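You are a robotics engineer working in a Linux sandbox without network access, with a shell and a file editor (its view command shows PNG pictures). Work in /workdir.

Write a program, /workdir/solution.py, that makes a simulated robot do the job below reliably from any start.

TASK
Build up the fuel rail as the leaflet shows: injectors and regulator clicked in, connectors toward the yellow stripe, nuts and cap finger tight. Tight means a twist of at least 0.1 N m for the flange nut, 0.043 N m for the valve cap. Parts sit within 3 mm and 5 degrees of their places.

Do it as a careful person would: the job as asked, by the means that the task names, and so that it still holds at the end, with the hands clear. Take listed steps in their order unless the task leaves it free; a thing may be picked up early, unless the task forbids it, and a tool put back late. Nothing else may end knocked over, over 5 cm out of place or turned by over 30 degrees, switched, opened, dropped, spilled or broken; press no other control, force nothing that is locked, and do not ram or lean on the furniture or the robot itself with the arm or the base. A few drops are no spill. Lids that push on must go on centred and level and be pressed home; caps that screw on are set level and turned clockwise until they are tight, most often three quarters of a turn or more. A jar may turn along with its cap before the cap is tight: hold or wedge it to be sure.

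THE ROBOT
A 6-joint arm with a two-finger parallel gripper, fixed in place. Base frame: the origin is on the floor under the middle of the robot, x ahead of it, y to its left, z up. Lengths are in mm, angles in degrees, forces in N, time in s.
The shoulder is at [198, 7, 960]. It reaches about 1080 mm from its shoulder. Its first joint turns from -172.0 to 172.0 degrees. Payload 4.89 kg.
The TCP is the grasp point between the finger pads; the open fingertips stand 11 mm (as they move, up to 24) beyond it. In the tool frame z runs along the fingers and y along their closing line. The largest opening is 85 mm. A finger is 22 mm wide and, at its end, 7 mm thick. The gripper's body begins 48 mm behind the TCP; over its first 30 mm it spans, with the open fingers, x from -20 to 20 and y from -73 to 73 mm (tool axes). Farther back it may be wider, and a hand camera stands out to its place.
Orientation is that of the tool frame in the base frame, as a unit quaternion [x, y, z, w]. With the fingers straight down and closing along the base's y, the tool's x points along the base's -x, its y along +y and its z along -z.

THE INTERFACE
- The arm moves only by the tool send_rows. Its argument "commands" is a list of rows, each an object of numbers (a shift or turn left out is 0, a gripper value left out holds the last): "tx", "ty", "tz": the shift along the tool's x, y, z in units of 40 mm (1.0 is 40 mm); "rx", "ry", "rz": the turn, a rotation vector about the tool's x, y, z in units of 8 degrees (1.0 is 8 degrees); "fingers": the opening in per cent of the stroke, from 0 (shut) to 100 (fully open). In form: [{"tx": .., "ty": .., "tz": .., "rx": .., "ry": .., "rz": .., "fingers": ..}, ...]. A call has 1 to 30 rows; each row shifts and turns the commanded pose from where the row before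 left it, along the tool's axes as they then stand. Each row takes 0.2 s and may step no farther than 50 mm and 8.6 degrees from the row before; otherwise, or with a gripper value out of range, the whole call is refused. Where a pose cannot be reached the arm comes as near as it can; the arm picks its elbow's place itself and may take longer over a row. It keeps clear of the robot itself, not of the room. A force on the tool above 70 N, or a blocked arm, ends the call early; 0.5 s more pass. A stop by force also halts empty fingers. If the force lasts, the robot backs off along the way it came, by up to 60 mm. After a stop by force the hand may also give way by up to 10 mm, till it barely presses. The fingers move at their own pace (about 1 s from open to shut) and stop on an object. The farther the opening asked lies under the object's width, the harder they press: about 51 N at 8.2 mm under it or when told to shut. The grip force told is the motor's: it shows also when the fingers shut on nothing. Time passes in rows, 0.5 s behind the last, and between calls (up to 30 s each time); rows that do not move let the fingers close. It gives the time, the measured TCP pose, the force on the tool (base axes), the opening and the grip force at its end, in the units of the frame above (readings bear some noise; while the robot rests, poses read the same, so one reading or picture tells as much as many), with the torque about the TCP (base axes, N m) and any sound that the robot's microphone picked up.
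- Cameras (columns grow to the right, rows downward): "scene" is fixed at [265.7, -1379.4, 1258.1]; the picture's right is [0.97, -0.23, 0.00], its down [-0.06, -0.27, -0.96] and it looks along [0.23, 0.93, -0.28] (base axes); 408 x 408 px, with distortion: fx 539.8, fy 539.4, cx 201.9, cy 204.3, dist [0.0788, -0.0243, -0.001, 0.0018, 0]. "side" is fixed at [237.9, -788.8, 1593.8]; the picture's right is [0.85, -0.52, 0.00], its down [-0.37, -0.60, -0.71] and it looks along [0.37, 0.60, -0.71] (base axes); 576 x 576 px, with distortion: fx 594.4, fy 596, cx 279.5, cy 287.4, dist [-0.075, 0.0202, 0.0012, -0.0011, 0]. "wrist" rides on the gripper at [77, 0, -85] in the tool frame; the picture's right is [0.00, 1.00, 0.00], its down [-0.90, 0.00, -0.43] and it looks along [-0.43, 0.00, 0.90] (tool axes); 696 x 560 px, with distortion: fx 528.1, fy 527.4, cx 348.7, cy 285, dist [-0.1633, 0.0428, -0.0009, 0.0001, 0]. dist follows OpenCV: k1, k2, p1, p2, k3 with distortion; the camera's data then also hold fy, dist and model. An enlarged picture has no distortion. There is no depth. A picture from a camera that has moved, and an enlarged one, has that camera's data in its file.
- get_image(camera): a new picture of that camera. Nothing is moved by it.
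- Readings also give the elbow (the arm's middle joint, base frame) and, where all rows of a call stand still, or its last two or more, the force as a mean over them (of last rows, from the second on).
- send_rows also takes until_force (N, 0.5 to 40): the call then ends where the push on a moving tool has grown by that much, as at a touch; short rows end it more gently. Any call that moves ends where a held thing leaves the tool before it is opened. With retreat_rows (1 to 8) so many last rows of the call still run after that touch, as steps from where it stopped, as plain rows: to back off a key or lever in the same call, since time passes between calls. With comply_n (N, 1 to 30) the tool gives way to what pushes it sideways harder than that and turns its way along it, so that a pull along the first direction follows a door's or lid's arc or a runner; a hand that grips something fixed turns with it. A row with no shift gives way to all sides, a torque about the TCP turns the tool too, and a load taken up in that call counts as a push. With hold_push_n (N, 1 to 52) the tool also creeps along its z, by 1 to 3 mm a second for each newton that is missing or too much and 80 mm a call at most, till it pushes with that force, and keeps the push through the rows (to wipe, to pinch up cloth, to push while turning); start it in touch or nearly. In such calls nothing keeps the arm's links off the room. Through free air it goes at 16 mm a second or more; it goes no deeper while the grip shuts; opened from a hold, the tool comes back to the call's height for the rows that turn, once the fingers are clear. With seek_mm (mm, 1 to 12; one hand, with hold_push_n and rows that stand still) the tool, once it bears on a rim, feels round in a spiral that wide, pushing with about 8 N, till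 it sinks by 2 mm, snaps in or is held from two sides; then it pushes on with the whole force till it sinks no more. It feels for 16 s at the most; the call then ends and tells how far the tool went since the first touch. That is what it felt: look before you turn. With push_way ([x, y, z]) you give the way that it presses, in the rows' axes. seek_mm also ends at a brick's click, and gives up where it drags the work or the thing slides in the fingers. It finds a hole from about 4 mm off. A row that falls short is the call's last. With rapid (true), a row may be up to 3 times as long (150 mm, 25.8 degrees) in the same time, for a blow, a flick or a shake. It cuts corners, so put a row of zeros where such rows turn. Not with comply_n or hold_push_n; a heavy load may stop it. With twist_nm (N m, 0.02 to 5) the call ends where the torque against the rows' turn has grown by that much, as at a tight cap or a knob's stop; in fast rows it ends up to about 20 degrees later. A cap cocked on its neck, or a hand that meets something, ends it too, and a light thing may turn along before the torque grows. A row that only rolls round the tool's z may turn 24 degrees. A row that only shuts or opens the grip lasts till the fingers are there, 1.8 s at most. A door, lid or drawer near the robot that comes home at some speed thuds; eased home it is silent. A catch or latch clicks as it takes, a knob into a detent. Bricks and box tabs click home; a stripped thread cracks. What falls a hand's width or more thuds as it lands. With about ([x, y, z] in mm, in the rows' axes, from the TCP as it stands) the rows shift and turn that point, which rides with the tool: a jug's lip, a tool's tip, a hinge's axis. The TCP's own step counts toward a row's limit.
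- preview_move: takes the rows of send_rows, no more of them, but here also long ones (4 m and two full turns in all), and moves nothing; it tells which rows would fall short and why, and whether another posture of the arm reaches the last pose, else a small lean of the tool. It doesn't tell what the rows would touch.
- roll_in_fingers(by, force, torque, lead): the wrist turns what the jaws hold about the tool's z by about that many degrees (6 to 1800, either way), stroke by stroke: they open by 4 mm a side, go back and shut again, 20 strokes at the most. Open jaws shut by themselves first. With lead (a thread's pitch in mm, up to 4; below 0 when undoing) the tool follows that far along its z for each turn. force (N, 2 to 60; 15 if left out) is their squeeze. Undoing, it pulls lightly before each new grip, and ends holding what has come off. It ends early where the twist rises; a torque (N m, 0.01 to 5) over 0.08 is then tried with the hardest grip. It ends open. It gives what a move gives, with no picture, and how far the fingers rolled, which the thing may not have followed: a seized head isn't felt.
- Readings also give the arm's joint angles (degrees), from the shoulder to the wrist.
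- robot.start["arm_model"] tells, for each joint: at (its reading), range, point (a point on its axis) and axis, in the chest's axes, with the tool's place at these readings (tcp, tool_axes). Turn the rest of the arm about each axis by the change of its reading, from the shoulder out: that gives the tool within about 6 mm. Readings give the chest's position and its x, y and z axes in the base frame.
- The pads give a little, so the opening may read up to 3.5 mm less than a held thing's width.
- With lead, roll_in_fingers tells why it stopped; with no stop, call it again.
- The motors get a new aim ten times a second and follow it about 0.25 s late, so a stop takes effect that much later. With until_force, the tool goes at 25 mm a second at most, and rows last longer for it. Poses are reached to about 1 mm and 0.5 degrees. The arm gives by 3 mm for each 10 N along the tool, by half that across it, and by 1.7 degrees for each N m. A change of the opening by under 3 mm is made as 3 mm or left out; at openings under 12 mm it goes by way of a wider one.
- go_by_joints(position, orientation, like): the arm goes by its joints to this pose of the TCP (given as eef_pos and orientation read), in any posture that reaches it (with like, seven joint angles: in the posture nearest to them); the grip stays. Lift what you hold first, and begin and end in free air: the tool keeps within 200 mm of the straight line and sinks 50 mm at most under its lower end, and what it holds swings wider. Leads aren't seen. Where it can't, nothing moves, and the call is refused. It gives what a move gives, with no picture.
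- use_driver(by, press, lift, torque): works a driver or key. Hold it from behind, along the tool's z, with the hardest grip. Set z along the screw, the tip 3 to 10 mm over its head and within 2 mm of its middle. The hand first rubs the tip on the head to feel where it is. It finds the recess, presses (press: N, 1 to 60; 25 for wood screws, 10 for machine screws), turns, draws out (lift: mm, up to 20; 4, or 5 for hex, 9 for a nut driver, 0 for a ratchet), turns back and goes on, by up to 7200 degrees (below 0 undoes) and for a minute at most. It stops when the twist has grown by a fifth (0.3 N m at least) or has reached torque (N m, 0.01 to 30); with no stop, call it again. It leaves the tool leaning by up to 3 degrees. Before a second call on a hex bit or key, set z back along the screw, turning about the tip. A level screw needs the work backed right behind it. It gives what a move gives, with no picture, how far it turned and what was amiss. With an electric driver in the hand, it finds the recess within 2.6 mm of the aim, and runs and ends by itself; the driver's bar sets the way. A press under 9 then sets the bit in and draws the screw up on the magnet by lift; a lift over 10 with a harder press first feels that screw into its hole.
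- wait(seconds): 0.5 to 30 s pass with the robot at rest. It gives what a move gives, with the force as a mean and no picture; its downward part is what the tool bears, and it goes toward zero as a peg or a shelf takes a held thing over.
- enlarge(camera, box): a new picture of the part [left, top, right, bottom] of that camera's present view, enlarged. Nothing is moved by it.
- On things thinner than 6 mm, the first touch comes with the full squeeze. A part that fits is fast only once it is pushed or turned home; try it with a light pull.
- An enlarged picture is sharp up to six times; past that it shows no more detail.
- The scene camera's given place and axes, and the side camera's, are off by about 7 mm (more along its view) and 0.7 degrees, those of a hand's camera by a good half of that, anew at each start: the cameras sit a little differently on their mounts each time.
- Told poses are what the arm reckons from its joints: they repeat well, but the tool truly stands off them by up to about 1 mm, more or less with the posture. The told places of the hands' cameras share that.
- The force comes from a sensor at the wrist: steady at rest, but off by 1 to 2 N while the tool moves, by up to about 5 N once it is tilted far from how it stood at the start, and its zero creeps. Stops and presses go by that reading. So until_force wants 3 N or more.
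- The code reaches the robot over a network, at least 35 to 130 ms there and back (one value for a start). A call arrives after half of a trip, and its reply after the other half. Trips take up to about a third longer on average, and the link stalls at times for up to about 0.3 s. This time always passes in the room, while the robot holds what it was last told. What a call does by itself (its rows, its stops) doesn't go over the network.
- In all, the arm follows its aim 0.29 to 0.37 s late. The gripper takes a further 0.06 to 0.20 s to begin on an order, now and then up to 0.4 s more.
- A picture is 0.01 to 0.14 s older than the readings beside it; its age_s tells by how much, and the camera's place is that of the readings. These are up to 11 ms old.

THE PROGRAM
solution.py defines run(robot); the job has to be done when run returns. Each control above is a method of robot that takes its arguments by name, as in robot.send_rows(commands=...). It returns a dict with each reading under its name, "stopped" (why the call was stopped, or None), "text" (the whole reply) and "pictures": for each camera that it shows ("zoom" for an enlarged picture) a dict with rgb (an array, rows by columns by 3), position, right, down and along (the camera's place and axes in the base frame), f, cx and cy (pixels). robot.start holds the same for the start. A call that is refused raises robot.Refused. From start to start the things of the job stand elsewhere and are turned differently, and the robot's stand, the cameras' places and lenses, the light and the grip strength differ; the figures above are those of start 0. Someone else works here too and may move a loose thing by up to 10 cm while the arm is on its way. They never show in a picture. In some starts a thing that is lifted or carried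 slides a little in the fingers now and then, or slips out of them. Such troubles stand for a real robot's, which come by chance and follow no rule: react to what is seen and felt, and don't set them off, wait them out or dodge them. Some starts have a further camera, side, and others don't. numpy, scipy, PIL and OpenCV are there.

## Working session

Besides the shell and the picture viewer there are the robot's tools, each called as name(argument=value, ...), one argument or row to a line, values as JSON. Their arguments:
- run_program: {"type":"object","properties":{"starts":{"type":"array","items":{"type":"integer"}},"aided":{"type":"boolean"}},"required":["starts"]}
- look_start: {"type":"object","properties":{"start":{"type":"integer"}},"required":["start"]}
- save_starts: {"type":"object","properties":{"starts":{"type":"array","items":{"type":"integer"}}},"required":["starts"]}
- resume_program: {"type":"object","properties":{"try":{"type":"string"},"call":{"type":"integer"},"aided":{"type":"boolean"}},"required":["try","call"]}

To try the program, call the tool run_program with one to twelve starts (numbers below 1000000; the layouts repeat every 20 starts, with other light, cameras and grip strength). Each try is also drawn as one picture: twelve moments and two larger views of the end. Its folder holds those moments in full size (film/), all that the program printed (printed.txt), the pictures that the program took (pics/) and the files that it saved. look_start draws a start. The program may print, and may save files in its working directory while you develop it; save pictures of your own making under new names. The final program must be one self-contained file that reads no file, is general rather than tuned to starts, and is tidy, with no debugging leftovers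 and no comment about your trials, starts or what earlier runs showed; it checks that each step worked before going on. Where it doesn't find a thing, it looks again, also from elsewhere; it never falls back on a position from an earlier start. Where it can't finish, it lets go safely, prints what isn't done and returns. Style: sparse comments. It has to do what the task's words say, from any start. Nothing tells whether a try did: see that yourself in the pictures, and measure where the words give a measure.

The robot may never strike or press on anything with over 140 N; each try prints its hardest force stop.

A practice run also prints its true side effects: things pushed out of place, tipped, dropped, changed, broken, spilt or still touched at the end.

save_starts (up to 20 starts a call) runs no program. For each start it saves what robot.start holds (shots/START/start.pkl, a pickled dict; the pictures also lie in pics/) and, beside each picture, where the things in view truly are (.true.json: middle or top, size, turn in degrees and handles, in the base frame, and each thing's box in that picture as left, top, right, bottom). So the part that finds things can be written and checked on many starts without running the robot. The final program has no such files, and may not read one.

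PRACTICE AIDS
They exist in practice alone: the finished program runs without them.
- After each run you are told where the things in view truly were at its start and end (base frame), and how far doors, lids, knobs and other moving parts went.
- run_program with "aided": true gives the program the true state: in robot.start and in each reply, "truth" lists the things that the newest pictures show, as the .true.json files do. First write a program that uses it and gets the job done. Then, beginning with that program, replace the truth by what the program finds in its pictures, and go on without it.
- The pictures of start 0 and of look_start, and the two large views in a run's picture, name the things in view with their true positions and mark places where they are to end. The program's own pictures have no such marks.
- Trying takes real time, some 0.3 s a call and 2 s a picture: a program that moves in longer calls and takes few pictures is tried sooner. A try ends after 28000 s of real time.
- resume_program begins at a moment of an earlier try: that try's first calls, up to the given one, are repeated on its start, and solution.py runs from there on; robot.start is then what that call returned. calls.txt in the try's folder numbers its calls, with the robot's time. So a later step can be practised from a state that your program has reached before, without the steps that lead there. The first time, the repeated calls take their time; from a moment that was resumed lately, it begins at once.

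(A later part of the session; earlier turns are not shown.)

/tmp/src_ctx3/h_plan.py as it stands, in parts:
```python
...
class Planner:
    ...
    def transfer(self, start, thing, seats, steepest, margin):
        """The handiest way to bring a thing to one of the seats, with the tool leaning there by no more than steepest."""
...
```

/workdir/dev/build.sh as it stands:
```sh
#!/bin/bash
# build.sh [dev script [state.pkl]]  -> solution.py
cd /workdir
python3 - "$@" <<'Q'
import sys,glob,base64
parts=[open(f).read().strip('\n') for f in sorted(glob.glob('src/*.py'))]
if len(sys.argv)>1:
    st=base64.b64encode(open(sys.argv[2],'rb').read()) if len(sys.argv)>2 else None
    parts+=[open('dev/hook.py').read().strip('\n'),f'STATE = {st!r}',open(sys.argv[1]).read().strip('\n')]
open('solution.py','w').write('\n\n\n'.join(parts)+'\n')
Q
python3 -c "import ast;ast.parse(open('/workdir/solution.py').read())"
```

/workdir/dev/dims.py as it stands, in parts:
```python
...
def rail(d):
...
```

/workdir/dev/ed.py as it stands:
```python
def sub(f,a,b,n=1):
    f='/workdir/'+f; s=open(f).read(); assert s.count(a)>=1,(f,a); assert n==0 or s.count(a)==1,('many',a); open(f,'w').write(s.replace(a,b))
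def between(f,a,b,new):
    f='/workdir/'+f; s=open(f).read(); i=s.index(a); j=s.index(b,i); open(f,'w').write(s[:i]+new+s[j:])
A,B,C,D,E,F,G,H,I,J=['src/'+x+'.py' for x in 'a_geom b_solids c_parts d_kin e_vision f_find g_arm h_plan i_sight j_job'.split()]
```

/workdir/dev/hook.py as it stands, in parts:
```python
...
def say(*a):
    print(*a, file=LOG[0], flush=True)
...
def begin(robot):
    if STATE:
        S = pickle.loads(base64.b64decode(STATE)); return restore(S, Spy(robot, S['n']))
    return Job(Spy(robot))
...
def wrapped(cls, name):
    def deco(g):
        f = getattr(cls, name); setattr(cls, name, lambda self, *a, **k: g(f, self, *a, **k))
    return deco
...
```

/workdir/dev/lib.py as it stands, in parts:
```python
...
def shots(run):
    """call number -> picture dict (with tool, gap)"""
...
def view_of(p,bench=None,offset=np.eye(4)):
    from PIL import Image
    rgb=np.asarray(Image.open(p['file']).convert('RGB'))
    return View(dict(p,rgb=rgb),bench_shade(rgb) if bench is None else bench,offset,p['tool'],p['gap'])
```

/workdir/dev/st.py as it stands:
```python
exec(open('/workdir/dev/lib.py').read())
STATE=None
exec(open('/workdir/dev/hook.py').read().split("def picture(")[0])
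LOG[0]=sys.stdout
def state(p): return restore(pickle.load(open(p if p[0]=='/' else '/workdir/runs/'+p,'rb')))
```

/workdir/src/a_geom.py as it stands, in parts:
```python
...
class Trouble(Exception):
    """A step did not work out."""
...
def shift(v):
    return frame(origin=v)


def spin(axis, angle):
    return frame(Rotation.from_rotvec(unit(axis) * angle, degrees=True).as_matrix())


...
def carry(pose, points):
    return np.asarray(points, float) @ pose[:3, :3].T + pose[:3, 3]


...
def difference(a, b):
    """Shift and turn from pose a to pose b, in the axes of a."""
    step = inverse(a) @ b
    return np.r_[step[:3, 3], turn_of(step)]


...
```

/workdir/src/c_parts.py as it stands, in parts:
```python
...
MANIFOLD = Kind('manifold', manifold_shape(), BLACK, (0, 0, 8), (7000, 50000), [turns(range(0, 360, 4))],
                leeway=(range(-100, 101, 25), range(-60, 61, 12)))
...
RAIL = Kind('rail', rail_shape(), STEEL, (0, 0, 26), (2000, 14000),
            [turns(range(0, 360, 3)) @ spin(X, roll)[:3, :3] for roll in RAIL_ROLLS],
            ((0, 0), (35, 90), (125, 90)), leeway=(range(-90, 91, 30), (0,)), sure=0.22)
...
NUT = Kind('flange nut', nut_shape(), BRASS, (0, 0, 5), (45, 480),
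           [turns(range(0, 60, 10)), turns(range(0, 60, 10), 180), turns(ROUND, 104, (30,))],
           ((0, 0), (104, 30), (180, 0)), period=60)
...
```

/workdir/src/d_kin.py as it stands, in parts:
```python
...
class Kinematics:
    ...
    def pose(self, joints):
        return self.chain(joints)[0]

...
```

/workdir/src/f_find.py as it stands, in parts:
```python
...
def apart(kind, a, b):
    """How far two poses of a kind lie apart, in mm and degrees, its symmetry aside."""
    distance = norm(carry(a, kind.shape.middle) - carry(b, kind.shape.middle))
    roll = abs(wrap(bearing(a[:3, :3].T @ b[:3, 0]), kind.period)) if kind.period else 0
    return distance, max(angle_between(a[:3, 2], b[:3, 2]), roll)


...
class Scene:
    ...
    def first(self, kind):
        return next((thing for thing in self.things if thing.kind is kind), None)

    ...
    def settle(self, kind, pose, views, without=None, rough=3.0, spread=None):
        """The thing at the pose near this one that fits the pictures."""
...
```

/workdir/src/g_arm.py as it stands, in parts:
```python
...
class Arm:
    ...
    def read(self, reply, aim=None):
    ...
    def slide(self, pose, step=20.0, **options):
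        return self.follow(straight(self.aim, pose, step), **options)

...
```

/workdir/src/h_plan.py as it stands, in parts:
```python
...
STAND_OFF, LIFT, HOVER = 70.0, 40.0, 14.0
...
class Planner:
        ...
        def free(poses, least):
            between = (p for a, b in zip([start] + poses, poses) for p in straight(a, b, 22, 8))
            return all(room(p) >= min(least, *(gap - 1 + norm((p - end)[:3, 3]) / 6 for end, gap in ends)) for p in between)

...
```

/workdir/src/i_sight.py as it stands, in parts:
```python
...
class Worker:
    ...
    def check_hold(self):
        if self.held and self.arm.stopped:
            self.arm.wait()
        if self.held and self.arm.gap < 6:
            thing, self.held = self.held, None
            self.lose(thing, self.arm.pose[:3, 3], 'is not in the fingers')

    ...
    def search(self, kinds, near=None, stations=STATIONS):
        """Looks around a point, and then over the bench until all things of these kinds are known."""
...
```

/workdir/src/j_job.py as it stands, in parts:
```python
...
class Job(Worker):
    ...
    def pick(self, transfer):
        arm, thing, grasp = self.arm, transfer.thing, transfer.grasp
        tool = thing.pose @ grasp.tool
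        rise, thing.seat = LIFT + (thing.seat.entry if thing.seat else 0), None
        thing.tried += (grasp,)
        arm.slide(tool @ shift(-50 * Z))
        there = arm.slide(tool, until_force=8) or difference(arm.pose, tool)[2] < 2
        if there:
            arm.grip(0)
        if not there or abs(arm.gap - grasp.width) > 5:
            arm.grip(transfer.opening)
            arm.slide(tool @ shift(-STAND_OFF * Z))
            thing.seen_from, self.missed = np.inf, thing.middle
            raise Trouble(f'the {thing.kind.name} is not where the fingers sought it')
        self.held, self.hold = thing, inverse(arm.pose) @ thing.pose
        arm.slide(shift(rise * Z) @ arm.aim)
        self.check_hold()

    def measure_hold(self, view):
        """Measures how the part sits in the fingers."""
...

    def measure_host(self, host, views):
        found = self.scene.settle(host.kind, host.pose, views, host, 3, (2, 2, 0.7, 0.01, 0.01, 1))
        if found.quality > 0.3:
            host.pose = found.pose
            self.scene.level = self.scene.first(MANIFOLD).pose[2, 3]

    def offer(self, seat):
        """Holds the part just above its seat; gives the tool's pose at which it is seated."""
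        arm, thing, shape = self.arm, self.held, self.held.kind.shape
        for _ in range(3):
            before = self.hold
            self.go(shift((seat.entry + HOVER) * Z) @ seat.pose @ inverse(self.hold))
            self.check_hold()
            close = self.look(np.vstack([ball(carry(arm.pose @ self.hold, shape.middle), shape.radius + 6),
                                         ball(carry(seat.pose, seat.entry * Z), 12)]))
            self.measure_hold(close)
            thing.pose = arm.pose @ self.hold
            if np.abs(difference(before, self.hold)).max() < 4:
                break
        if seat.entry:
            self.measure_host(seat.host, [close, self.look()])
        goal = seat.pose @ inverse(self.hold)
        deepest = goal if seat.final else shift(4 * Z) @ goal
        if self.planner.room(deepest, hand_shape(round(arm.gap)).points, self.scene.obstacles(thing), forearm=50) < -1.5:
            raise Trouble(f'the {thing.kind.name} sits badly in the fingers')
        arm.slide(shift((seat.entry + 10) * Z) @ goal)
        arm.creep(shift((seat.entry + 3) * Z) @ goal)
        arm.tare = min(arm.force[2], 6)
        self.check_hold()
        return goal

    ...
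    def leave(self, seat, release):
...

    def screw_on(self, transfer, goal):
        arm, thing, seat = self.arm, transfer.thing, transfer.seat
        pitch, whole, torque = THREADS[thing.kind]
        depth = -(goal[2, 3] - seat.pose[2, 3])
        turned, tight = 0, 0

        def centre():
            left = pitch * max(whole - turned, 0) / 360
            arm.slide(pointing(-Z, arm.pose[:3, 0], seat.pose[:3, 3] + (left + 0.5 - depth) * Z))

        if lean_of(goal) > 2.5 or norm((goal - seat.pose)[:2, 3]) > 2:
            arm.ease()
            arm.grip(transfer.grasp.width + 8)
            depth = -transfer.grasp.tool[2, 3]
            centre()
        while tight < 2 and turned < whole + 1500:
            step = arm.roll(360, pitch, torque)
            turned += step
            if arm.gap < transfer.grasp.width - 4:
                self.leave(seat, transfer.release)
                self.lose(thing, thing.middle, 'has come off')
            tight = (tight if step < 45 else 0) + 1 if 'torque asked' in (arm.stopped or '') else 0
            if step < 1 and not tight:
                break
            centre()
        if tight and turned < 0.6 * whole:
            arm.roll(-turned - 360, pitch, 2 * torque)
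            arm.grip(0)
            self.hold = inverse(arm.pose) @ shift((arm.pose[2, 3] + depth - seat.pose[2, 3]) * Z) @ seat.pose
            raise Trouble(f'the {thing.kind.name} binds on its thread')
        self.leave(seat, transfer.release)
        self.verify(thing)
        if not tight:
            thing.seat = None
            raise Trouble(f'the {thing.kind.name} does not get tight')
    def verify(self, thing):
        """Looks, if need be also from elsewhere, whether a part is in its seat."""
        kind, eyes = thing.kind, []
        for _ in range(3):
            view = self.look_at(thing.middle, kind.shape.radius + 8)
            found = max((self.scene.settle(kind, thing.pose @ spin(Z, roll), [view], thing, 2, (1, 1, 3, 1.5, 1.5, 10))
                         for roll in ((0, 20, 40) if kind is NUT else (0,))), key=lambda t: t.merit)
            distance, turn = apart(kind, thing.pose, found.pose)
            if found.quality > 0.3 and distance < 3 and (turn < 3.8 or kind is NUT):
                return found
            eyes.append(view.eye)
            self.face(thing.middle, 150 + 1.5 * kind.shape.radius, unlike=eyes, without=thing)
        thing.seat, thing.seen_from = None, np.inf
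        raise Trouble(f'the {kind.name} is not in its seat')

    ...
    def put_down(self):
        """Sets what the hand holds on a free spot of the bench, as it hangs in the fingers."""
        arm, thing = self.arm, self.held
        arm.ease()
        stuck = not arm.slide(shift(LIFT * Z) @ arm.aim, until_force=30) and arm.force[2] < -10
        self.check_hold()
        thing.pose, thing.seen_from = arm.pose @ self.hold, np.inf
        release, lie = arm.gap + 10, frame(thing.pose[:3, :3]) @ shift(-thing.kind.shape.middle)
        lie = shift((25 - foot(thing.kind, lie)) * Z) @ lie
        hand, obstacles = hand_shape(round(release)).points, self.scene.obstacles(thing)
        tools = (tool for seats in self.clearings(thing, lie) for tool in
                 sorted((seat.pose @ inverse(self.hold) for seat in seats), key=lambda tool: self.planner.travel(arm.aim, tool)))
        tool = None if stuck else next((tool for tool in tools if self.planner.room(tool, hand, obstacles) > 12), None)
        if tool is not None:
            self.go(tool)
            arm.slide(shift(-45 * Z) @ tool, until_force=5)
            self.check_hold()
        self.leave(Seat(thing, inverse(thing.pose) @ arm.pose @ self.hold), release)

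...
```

```bash
cd /workdir && cat > dev/t_host.py <<'EOF'
exec(open('/workdir/dev/st.py').read())
run='032_start60'; S=shots(run)
for st,ns in (('state_364.pkl',(372,373)),('state_392.pkl',(401,402))):
    s=state(run+'/'+st); print(type(s), list(s) if isinstance(s,dict) else '')
    sc=s['scene']; rail=sc.first(RAIL)
    views=[view_of(S[n],s['bench'],s['offset']) for n in ns]
    for yaw in (1,0.1):
        for rough in (3,6):
            f=sc.settle(RAIL,rail.pose,views,rail,rough,(2,2,0.7,0.01,0.01,yaw))
            print(ns,yaw,rough,'q %.2f'%f.quality,difference(rail.pose,f.pose),'port',carry(f.pose,[125,0,0]),'valve',carry(f.pose,[-125,0,0]))
        for mv in (2.5*Y,-2.5*Y):
            f=sc.settle(RAIL,rail.pose@shift(mv),views,rail,3,(2,2,0.7,0.01,0.01,yaw))
            print(ns,yaw,mv,'q %.2f'%f.quality,difference(rail.pose,f.pose),'port',carry(f.pose,[125,0,0]),'valve',carry(f.pose,[-125,0,0]))
EOF
OMP_NUM_THREADS=1 python dev/t_host.py
```

```text
<class '__main__.Job'> Traceback (most recent call last):
  File "/workdir/dev/t_host.py", line 5, in <module>
    sc=s['scene']; rail=sc.first(RAIL)
       ~^^^^^^^^^
TypeError: 'Job' object is not subscriptable
```

```bash
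cd /workdir && sed -i "s/s\['scene'\]/s.scene/; s/s\['bench'\],s\['offset'\]/s.bench,s.offset/; s/; print(type(s).*//" dev/t_host.py && OMP_NUM_THREADS=1 python dev/t_host.py; sed -n 60,130p dev/hook.py; sed -n 1,213p src/h_plan.py | grep -n "def route" -A32
```

```text
(372, 373) 1 3 q 0.41 [ 0.42  0.72  0.05  0.   -0.   -0.8 ] port [ 609.15 -295.06  834.43] valve [612.26 -45.08 834.45]
(372, 373) 1 6 q 0.55 [ 0.16 -1.66  0.47 -0.   -0.    0.26] port [ 609.07 -294.81  834.84] valve [607.57 -44.81 834.87]
(372, 373) 1 [0.  2.5 0. ] q 0.17 [ 0.09  1.98  0.05  0.   -0.   -0.1 ] port [ 611.92 -294.74  834.43] valve [612.   -44.74 834.45]
(372, 373) 1 [-0.  -2.5 -0. ] q 0.55 [ 0.16 -1.79  0.47 -0.   -0.    0.32] port [ 609.08 -294.81  834.85] valve [607.3  -44.81 834.87]
(372, 373) 0.1 3 q 0.44 [ 0.31 -1.01  0.21 -0.   -0.    0.  ] port [ 609.16 -294.96  834.58] valve [608.79 -44.96 834.61]
(372, 373) 0.1 6 q 0.48 [ 0.25 -1.15  0.32 -0.   -0.    0.01] port [ 609.04 -294.9   834.7 ] valve [608.62 -44.9  834.72]
(372, 373) 0.1 [0.  2.5 0. ] q 0.18 [ 0.1   1.87  0.07 -0.   -0.    0.  ] port [ 612.04 -294.75  834.45] valve [611.66 -44.75 834.47]
(372, 373) 0.1 [-0.  -2.5 -0. ] q 0.49 [ 0.28 -1.26  0.26 -0.   -0.    0.03] port [ 608.97 -294.94  834.64] valve [608.47 -44.94 834.66]
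(401, 402) 1 3 q 0.14 [ 0.16 -0.42  0.02  0.   -0.   -0.2 ] port [ 608.27 -295.2   834.49] valve [612.28 -45.23 834.51]
(401, 402) 1 6 q 0.14 [ 0.12 -0.92 -0.    0.   -0.    0.19] port [ 608.6  -295.16  834.47] valve [610.94 -45.17 834.49]
(401, 402) 1 [0.  2.5 0. ] q 0.10 [-0.23  2.61  0.01 -0.    0.   -0.18] port [ 611.33 -294.85  834.48] valve [615.27 -44.88 834.51]
(401, 402) 1 [-0.  -2.5 -0. ] q 0.54 [-0.3  -1.69 -0.09 -0.    0.    0.69] port [ 608.93 -294.74  834.39] valve [609.08 -44.74 834.41]
(401, 402) 0.1 3 q 0.11 [ 0.18  0.05  0.02  0.   -0.   -0.01] port [ 609.15 -295.23  834.5 ] valve [612.34 -45.25 834.52]
(401, 402) 0.1 6 q 0.13 [ 0.1  -0.26 -0.1  -0.   -0.   -0.  ] port [ 608.86 -295.14  834.37] valve [612.01 -45.16 834.39]
(401, 402) 0.1 [0.  2.5 0. ] q 0.10 [-0.24  2.96  0.05 -0.    0.   -0.  ] port [ 612.08 -294.84  834.52] valve [615.24 -44.86 834.54]
(401, 402) 0.1 [-0.  -2.5 -0. ] q 0.55 [ 0.04 -2.98  0.13  0.    0.    0.02] port [ 606.17 -295.05  834.6 ] valve [609.25 -45.07 834.63]
    for s, p in items:
        scale = view.focal[0] / norm(carry(p, s.middle) - view.eye)
        rows = s.edges(carry(inverse(p), view.eye), 7 / scale); P = carry(p, rows[:, :3])
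        vis = allso.cast(view.eye, unit(P - view.eye))[0] > np.linalg.norm(P - view.eye, axis=1) - 0.5 - 2 * rows[:, 6]
        for u in view.project(P[vis]):
            if abs(u).max() < 5000: cv2.circle(im, (int(u[0] * 16), int(u[1] * 16)), 20, (255, 0, 255), -1, cv2.LINE_AA, 4)
    cv2.putText(im, name, (5, 25), 0, 0.9, (0, 0, 255), 2); cv2.imwrite(f'o_{name}.jpg', im)
def wrapped(cls, name):
    def deco(g):
        f = getattr(cls, name); setattr(cls, name, lambda self, *a, **k: g(f, self, *a, **k))
    return deco
LAST = {}
@wrapped(Worker, 'look')
def _(f, self, *a):
    LAST['view'] = f(self, *a); return LAST['view']
_refine = refine
def refine(*a):
    r = _refine(*a); LAST['q'] = max(LAST.get('q', 0), r[1]); return r
@wrapped(Worker, 'locate')
def _(f, self, thing):
    old = thing.pose; LAST['q'] = 0; t0 = time.process_time()
    try: return f(self, thing)
    finally:
        say('  locate', self.robot.n, thing.kind.name, 'q %.2f' % LAST['q'], 'moved', thing.middle - carry(old, thing.kind.shape.middle), difference(old, thing.pose)[3:], 'foot %.1f' % foot(thing.kind, thing.pose), 'tilt %.1f' % angle_between(thing.pose[:3, 2], Z), '%.1fs' % (time.process_time() - t0))
        picture(LAST['view'], [(thing.kind.shape, thing.pose)], f'{self.robot.n:03d}_loc')
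@wrapped(Job, 'verify')
def _(f, self, thing):
    LAST['q'] = 0; r = None
    try: r = f(self, thing); return r
    finally:
        say('  verify', self.robot.n, thing.kind.name, 'q %.2f' % LAST['q'], r and difference(thing.pose, turned_like(thing.kind, r.pose, thing.pose)))
        picture(LAST['view'], [(thing.kind.shape, (r or thing).pose)], f'{self.robot.n:03d}_ver')
@wrapped(Job, 'measure_hold')
def _(f, self, *a):
    old = self.hold; LAST['q'] = 0; m = self.held.kind.shape.middle
    try: return f(self, *a)
    finally: report_hold(self, old, m)
def report_hold(self, old, m):
    r = None; say('  hold', self.robot.n, 'q %.2f' % LAST['q'], 'shift', carry(self.hold, m) - carry(old, m), 'foot', self.hold[:3, 3] - old[:3, 3], 'turn', turn_of(self.hold @ inverse(old)))
    picture(LAST['view'], [(self.held.kind.shape, self.arm.pose @ self.hold)], f'{self.robot.n:03d}_hold'); return r
@wrapped(Job, 'measure_host')
def _(f, self, host, *a):
    old = host.pose; LAST['q'] = 0; r = f(self, host, *a)
    say('  host', self.robot.n, host.kind.name, 'q %.2f' % LAST['q'], difference(old, host.pose), 'z %.2f' % host.pose[2, 3])
    picture(a[0][0], [(host.kind.shape, host.pose), (self.held.kind.shape, self.arm.pose @ self.hold)], f'{self.robot.n:03d}_host'); return r
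@wrapped(Job, 'plan')
def _(f, self, thing, *a, **k):
    t0 = time.process_time(); t = f(self, thing, *a, **k)
    if not t: return say('  plan', thing.kind.name, 'NONE', '%.1fs' % (time.process_time() - t0))
    say('  plan', thing.kind.name, 'w', t.grasp.width, 'at', t.grasp.tool[:3, 3], 'leans %.0f %.0f' % (lean_of(thing.pose @ t.grasp.tool), lean_of(t.seat.pose @ t.grasp.tool)), 'open', t.opening, t.release, t.seat.host.kind.name, t.seat.place[:3, 3], '%.1fs' % (time.process_time() - t0)); return t
@wrapped(Job, 'offer')
def _(f, self, seat):
    goal = f(self, seat); say('  above', self.arm.pose[:3, 3] - goal[:3, 3], 'lean %.1f' % lean_of(goal)); return goal
@wrapped(Job, 'insert')
def _(f, self, seat):
    goal = f(self, seat); say('  left', self.arm.pose[:3, 3] - goal[:3, 3]); return goal
@wrapped(Worker, 'scan')
def _(f, self):
    old = list(self.scene.things); t0 = time.process_time(); f(self); T = self.scene.things
    say('  scan', self.robot.n, 'new', [(t.kind.name, round(t.quality, 2)) for t in T if t not in old], 'gone', [t.kind.name for t in old if t not in T], '%.1fs' % (time.process_time() - t0))
@wrapped(Worker, "survey")
def _(f, self):
    if not STATE: f(self); tell(self)
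@wrapped(Job, 'advance')
def _(f, self, kind):
    checkpoint(self)
    try: return f(self, kind)
    except Exception as e:
        say('#!', type(e).__name__, e); raise
122:    def route(self, start, goal, points, obstacles, loaded):
123-        """A low, free way for the hand; with a load, one that stays over the bench if there is any."""
124-        def room(pose):
125-            return self.room(pose, points, obstacles, forearm=50)
126-
127-        def free(poses, least):
128-            between = (p for a, b in zip([start] + poses, poses) for p in straight(a, b, 22, 8))
129-            return all(room(p) >= min(least, *(gap - 1 + norm((p - end)[:3, 3]) / 6 for end, gap in ends)) for p in between)
130-
131-        ends, floor = [(end, room(end)) for end in (start, goal)], min(start[2, 3], goal[2, 3])
132-        corners = (start, goal), (start @ shift(-80 * Z), goal @ shift(-80 * Z))
133-        inland = min(70, *map(self.scene.inland, (start, goal))) - 10
134-        for least, guarded, detour, corner, rise in product(
135-                (14, 5), (True, False) if loaded else (False,), (None, 'upright', 'tucked'), corners, RISES):
136-            first, last = (self.raised(pose, floor + rise) for pose in corner)
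137-            middle = [self.raised(self.upright(pose, detour == 'tucked'), floor + rise) for pose in (first, last) if detour]
138-            stops = [start, first, *middle, last, goal]
139-            if all(self.kinematics.reaches(stop, -3) for stop in stops[1:]):
140-                poses = [p for a, b in zip(stops, stops[1:]) if norm(difference(a, b)) > 0.01 for p in self.joint_line(a, b)]
141-                if not (guarded and any(self.scene.inland(pose) < inland for pose in poses)) and free(poses, least):
142-                    return poses
143-        raise Trouble('there is no free way for the arm')
144-
145-    def viewpoints(self, start, point, distance, yaws=range(0, 360, 30), unlike=(), without=None):
146-        """Poses from which the camera has a point in the middle of its picture, the handiest first."""
147-        options = []
148-        for tilt, side, yaw in product((1, 15, 30, 45), range(0, 360, 30), yaws):
149-            way = np.cos(np.radians(tilt)) * Z + np.sin(np.radians(tilt)) * heading(side)
150-            pose = pointing(-way, heading(yaw), point + distance * way) @ inverse(MOUNT)
151-            if (tilt > 1 or side == 0) and all(angle_between(way, eye - point) > 25 for eye in unlike):
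152-                options.append((tilt + lean_of(pose) / 2 + self.travel(start, pose) / 4, pose))
153-        obstacles, screens = self.scene.obstacles(), self.scene.solids(without)
154-        for cost, pose in sorted(options, key=lambda option: option[0]):
```

```bash
cd /workdir && grep -h "host .* manifold" runs/0{24,28,29,31,32}*/log.txt | python3 -c "
import sys,re,numpy as np
V=np.array([[float(x) for x in re.search(r'\[(.*?)\]',l).group(1).split()]+[float(re.search(r'q ([0-9.]+)',l).group(1))] for l in sys.stdin])
print(len(V),np.abs(V).max(0),V[:,6].min())"
python - <<'EOF'
exec(open('dev/ed.py').read())
sub(J,'''        arm.slide(shift(rise * Z) @ arm.aim)
        self.check_hold()

    def measure_hold''','''        if not self.lift(rise):
            raise Trouble(f'the {thing.kind.name} does not come free')

    def lift(self, rise):
        """Lifts the held part without wrenching at it; tells whether it came free."""
        top = shift(rise * Z) @ self.arm.aim
        for _ in range(2):
            self.arm.slide(top, until_force=40)
            self.check_hold()
            if self.arm.pose[2, 3] > top[2, 3] - 5:
                return True
        return False

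    def measure_hold''')
between(J,'    def measure_host(','    def offer(','''    def measure_host(self, host, views):
        """Measures what holds a seat. The rail keeps its turn, which cannot be told from one of its ends."""
        spread = (2, 2, 0.7, 0.01, 0.01, 0.1 if host.kind is RAIL else 1)
        found = [self.scene.settle(host.kind, host.pose, views, host, 3, spread)]
        if found[0].quality < 0.4:
            found += [self.scene.settle(host.kind, host.pose @ shift(2.5 * way), views, host, 3, spread) for way in (X, -X, Y, -Y)]
        best = max(found, key=lambda t: t.merit)
        if best.quality > 0.3:
            host.pose = best.pose
            self.scene.level = self.scene.first(MANIFOLD).pose[2, 3]

''')
sub(J,'''    def screw_on(self, transfer, goal):
''','''    def screw_on(self, transfer, goal):
        """Turns a part down its thread. It is home when it gets tight twice over, and not before the thread's end."""
''')
sub(J,'''        if tight and turned < 0.6 * whole:
            arm.roll(-turned - 360, pitch, 2 * torque)''','''        if tight and turned < 0.75 * whole:
            arm.roll(max(-turned - 360, -1800), pitch, 2 * torque)''')
sub(J,'''        self.leave(seat, transfer.release)
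        self.verify(thing)
        if not tight:
            thing.seat = None
''','''        self.leave(seat, transfer.release)
        if not tight:
            thing.seat, thing.seen_from = None, np.inf
''')
sub(J,'''            found = max((self.scene.settle(kind, thing.pose @ spin(Z, roll), [view], thing, 2, (1, 1, 3, 1.5, 1.5, 10))
                         for roll in ((0, 20, 40) if kind is NUT else (0,))), key=lambda t: t.merit)
            distance, turn = apart(kind, thing.pose, found.pose)
            if found.quality > 0.3 and distance < 3 and (turn < 3.8 or kind is NUT):
                return found
''','''            found = self.scene.settle(kind, thing.pose, [view], thing, 2, (1, 1, 3, 1.5, 1.5, 10))
            distance, turn = apart(kind, thing.pose, found.pose)
            if found.quality > 0.3 and distance < 3 and turn < 3.8:
                return
''')
sub(J,'''        stuck = not arm.slide(shift(LIFT * Z) @ arm.aim, until_force=30) and arm.force[2] < -10
        self.check_hold()
''','''        stuck = not self.lift(LIFT)
''')
EOF
grep -h "verify" runs/0{24,28,29,31,32}*/log.txt | awk '{k=$3; for(i=1;i<=NF;i++) if($i=="q") q=$(i+1); print k,q}' | sort -k1,1 -k2,2n | awk '{n[$1]++; if(n[$1]<=6) a[$1]=a[$1]" "$2} END{for(k in a) print k,n[k],a[k]}'; grep -H "verify.*None" runs/0{21,22,24,28,29,31,32}*/log.txt; cat dev/x_drop.py
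```

```text
395 [1.32 1.07 1.47 0.   0.   0.19 0.99] 0.48
flange 110  0.73 0.77 0.79 0.79 0.80 0.80
rail 55  0.38 0.38 0.39 0.40 0.40 0.41
regulator 54  0.56 0.56 0.57 0.58 0.58 0.59
injector 230  0.68 0.68 0.68 0.69 0.69 0.69
valve 54  0.22 0.77 0.80 0.80 0.82 0.82
runs/032_start60/log.txt:  verify 424 valve cap q 0.22 None
_run, _Job = run, Job
DROPPED = {}
@wrapped(Job, 'offer')
def _(f, self, seat):
    kind = self.held.kind; rng = np.random.default_rng(int(abs(self.scene.first(MANIFOLD).pose[0, 3]) * 1000) % 100000 + len(DROPPED))
    if kind in DROP and kind not in DROPPED:
        DROPPED[kind] = 1; arm = self.arm
        goal = shift((seat.entry + HOVER) * Z) @ seat.pose @ inverse(self.hold)
        points = np.vstack([hand_shape(round(arm.gap)).points, carry(self.hold, kind.shape.points)])
        poses = self.planner.route(arm.aim, goal, points, self.scene.obstacles(self.held), True)
        arm.follow(poses[:max(1, min(int(rng.integers(2, 8)), len(poses) - 2))])
        if TILT and arm.gap > 6:
            axis = (arm.pose @ self.hold)[:3, 0] if kind is RAIL else heading(rng.uniform(0, 360))
            for angle in (rng.choice([-50, -25, 25, 50, 60]), 0):
                tool = shift(arm.aim[:3, 3]) @ spin(axis, angle) @ shift(-arm.aim[:3, 3]) @ arm.aim
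                if self.planner.kinematics.reaches(tool) and self.planner.room(tool, points, self.scene.obstacles(self.held)) > 10: break
            arm.slide(tool)
        say('  DROP', kind.name, carry(inverse(self.scene.first(MANIFOLD).pose), carry(arm.pose @ self.hold, kind.shape.middle)), 'lean', lean_of(arm.pose))
        arm.grip(min(arm.gap + 35, 85)); arm.wait(); arm.grip(0); self.check_hold()
    return f(self, seat)
DROP, TILT = (RAIL, NUT, CAP, REGULATOR), True
def run(robot):
    global Job
    job = begin(robot); Job = lambda r: job
    try: _run(job.robot)
    except Exception: print(traceback.format_exc()); say(traceback.format_exc())
    finally: Job = _Job
    print('robot time', job.robot.last['time_s'], 'calls', job.robot.n)
```

```bash
cd /workdir && cat > dev/x_bind.py <<'EOF'
_run, _Job = run, Job
ONCE = set()
@wrapped(Job, 'screw_on')
def _(f, self, transfer, goal):
    kind = transfer.thing.kind
    if kind in ONCE: return f(self, transfer, goal)
    ONCE.add(kind); arm = self.arm; roll = arm.roll; n = [0]
    def fake(angle, pitch, torque):
        if angle > 0:
            n[0] += 1
            if n[0] > 1:
                arm.stopped = 'torque asked'; return 1.0
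        return roll(angle, pitch, torque)
    arm.roll = fake
    try: return f(self, transfer, goal)
    finally: del arm.roll
def run(robot):
    global Job
    job = begin(robot); Job = lambda r: job
    try: _run(job.robot)
    except Exception: print(traceback.format_exc()); say(traceback.format_exc())
    finally: Job = _Job
    print('robot time', job.robot.last['time_s'], 'calls', job.robot.n)
EOF
dev/build.sh dev/x_bind.py runs/032_start60/state_315.pkl
```

```text
(no output)
```

resume_program(
  try="032_start60",
  call=315,
)

```text
start 60: the program ran to its end; ended at 1392 s after 157 calls; force stops 0; side effects: none; picture: runs/033_start60/film.png
truly, at the start (base frame, mm): fuel rail middle [582.0, 102.0, 763.0], turned -11.0 degrees; green injector middle [664.0, 11.0, 753.0], turned 86.0 degrees; green injector middle [506.0, -239.0, 749.0], turned -16.0 degrees; green injector middle [812.0, 228.0, 749.0], turned 16.0 degrees; green injector middle [499.0, -116.0, 749.0], turned -40.0 degrees; flange nut middle [729.0, -248.0, 745.0], turned 107.0 degrees; flange nut middle [752.0, -479.0, 745.0], turned 52.0 degrees; pressure regulator middle [610.0, -404.0, 759.0], turned 149.0 degrees; valve cap middle [792.0, -400.0, 748.0], turned -31.0 degrees
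truly, at the end (base frame, mm): fuel rail middle [622.0, -160.0, 859.0], turned -90.0 degrees; green injector middle [603.0, -205.0, 812.0], turned -90.0 degrees; green injector middle [603.0, -135.0, 812.0], turned -92.0 degrees; green injector middle [603.0, -275.0, 812.0], turned -90.0 degrees; green injector middle [603.0, -65.0, 812.0], turned -87.0 degrees; flange nut middle [638.0, -240.0, 875.0], turned 74.0 degrees; flange nut middle [638.0, -100.0, 875.0], turned 166.0 degrees; pressure regulator middle [609.0, -295.0, 897.0], turned -120.0 degrees; valve cap middle [609.0, -45.0, 882.0], turned -11.0 degrees; leaflet middle [941.0, -82.0, 873.0], turned -83.0 degrees
Setback: the flange nut binds on its thread.
Setback: the valve cap binds on its thread.
The fuel rail is built up.
robot time 1392.0 calls 472
```

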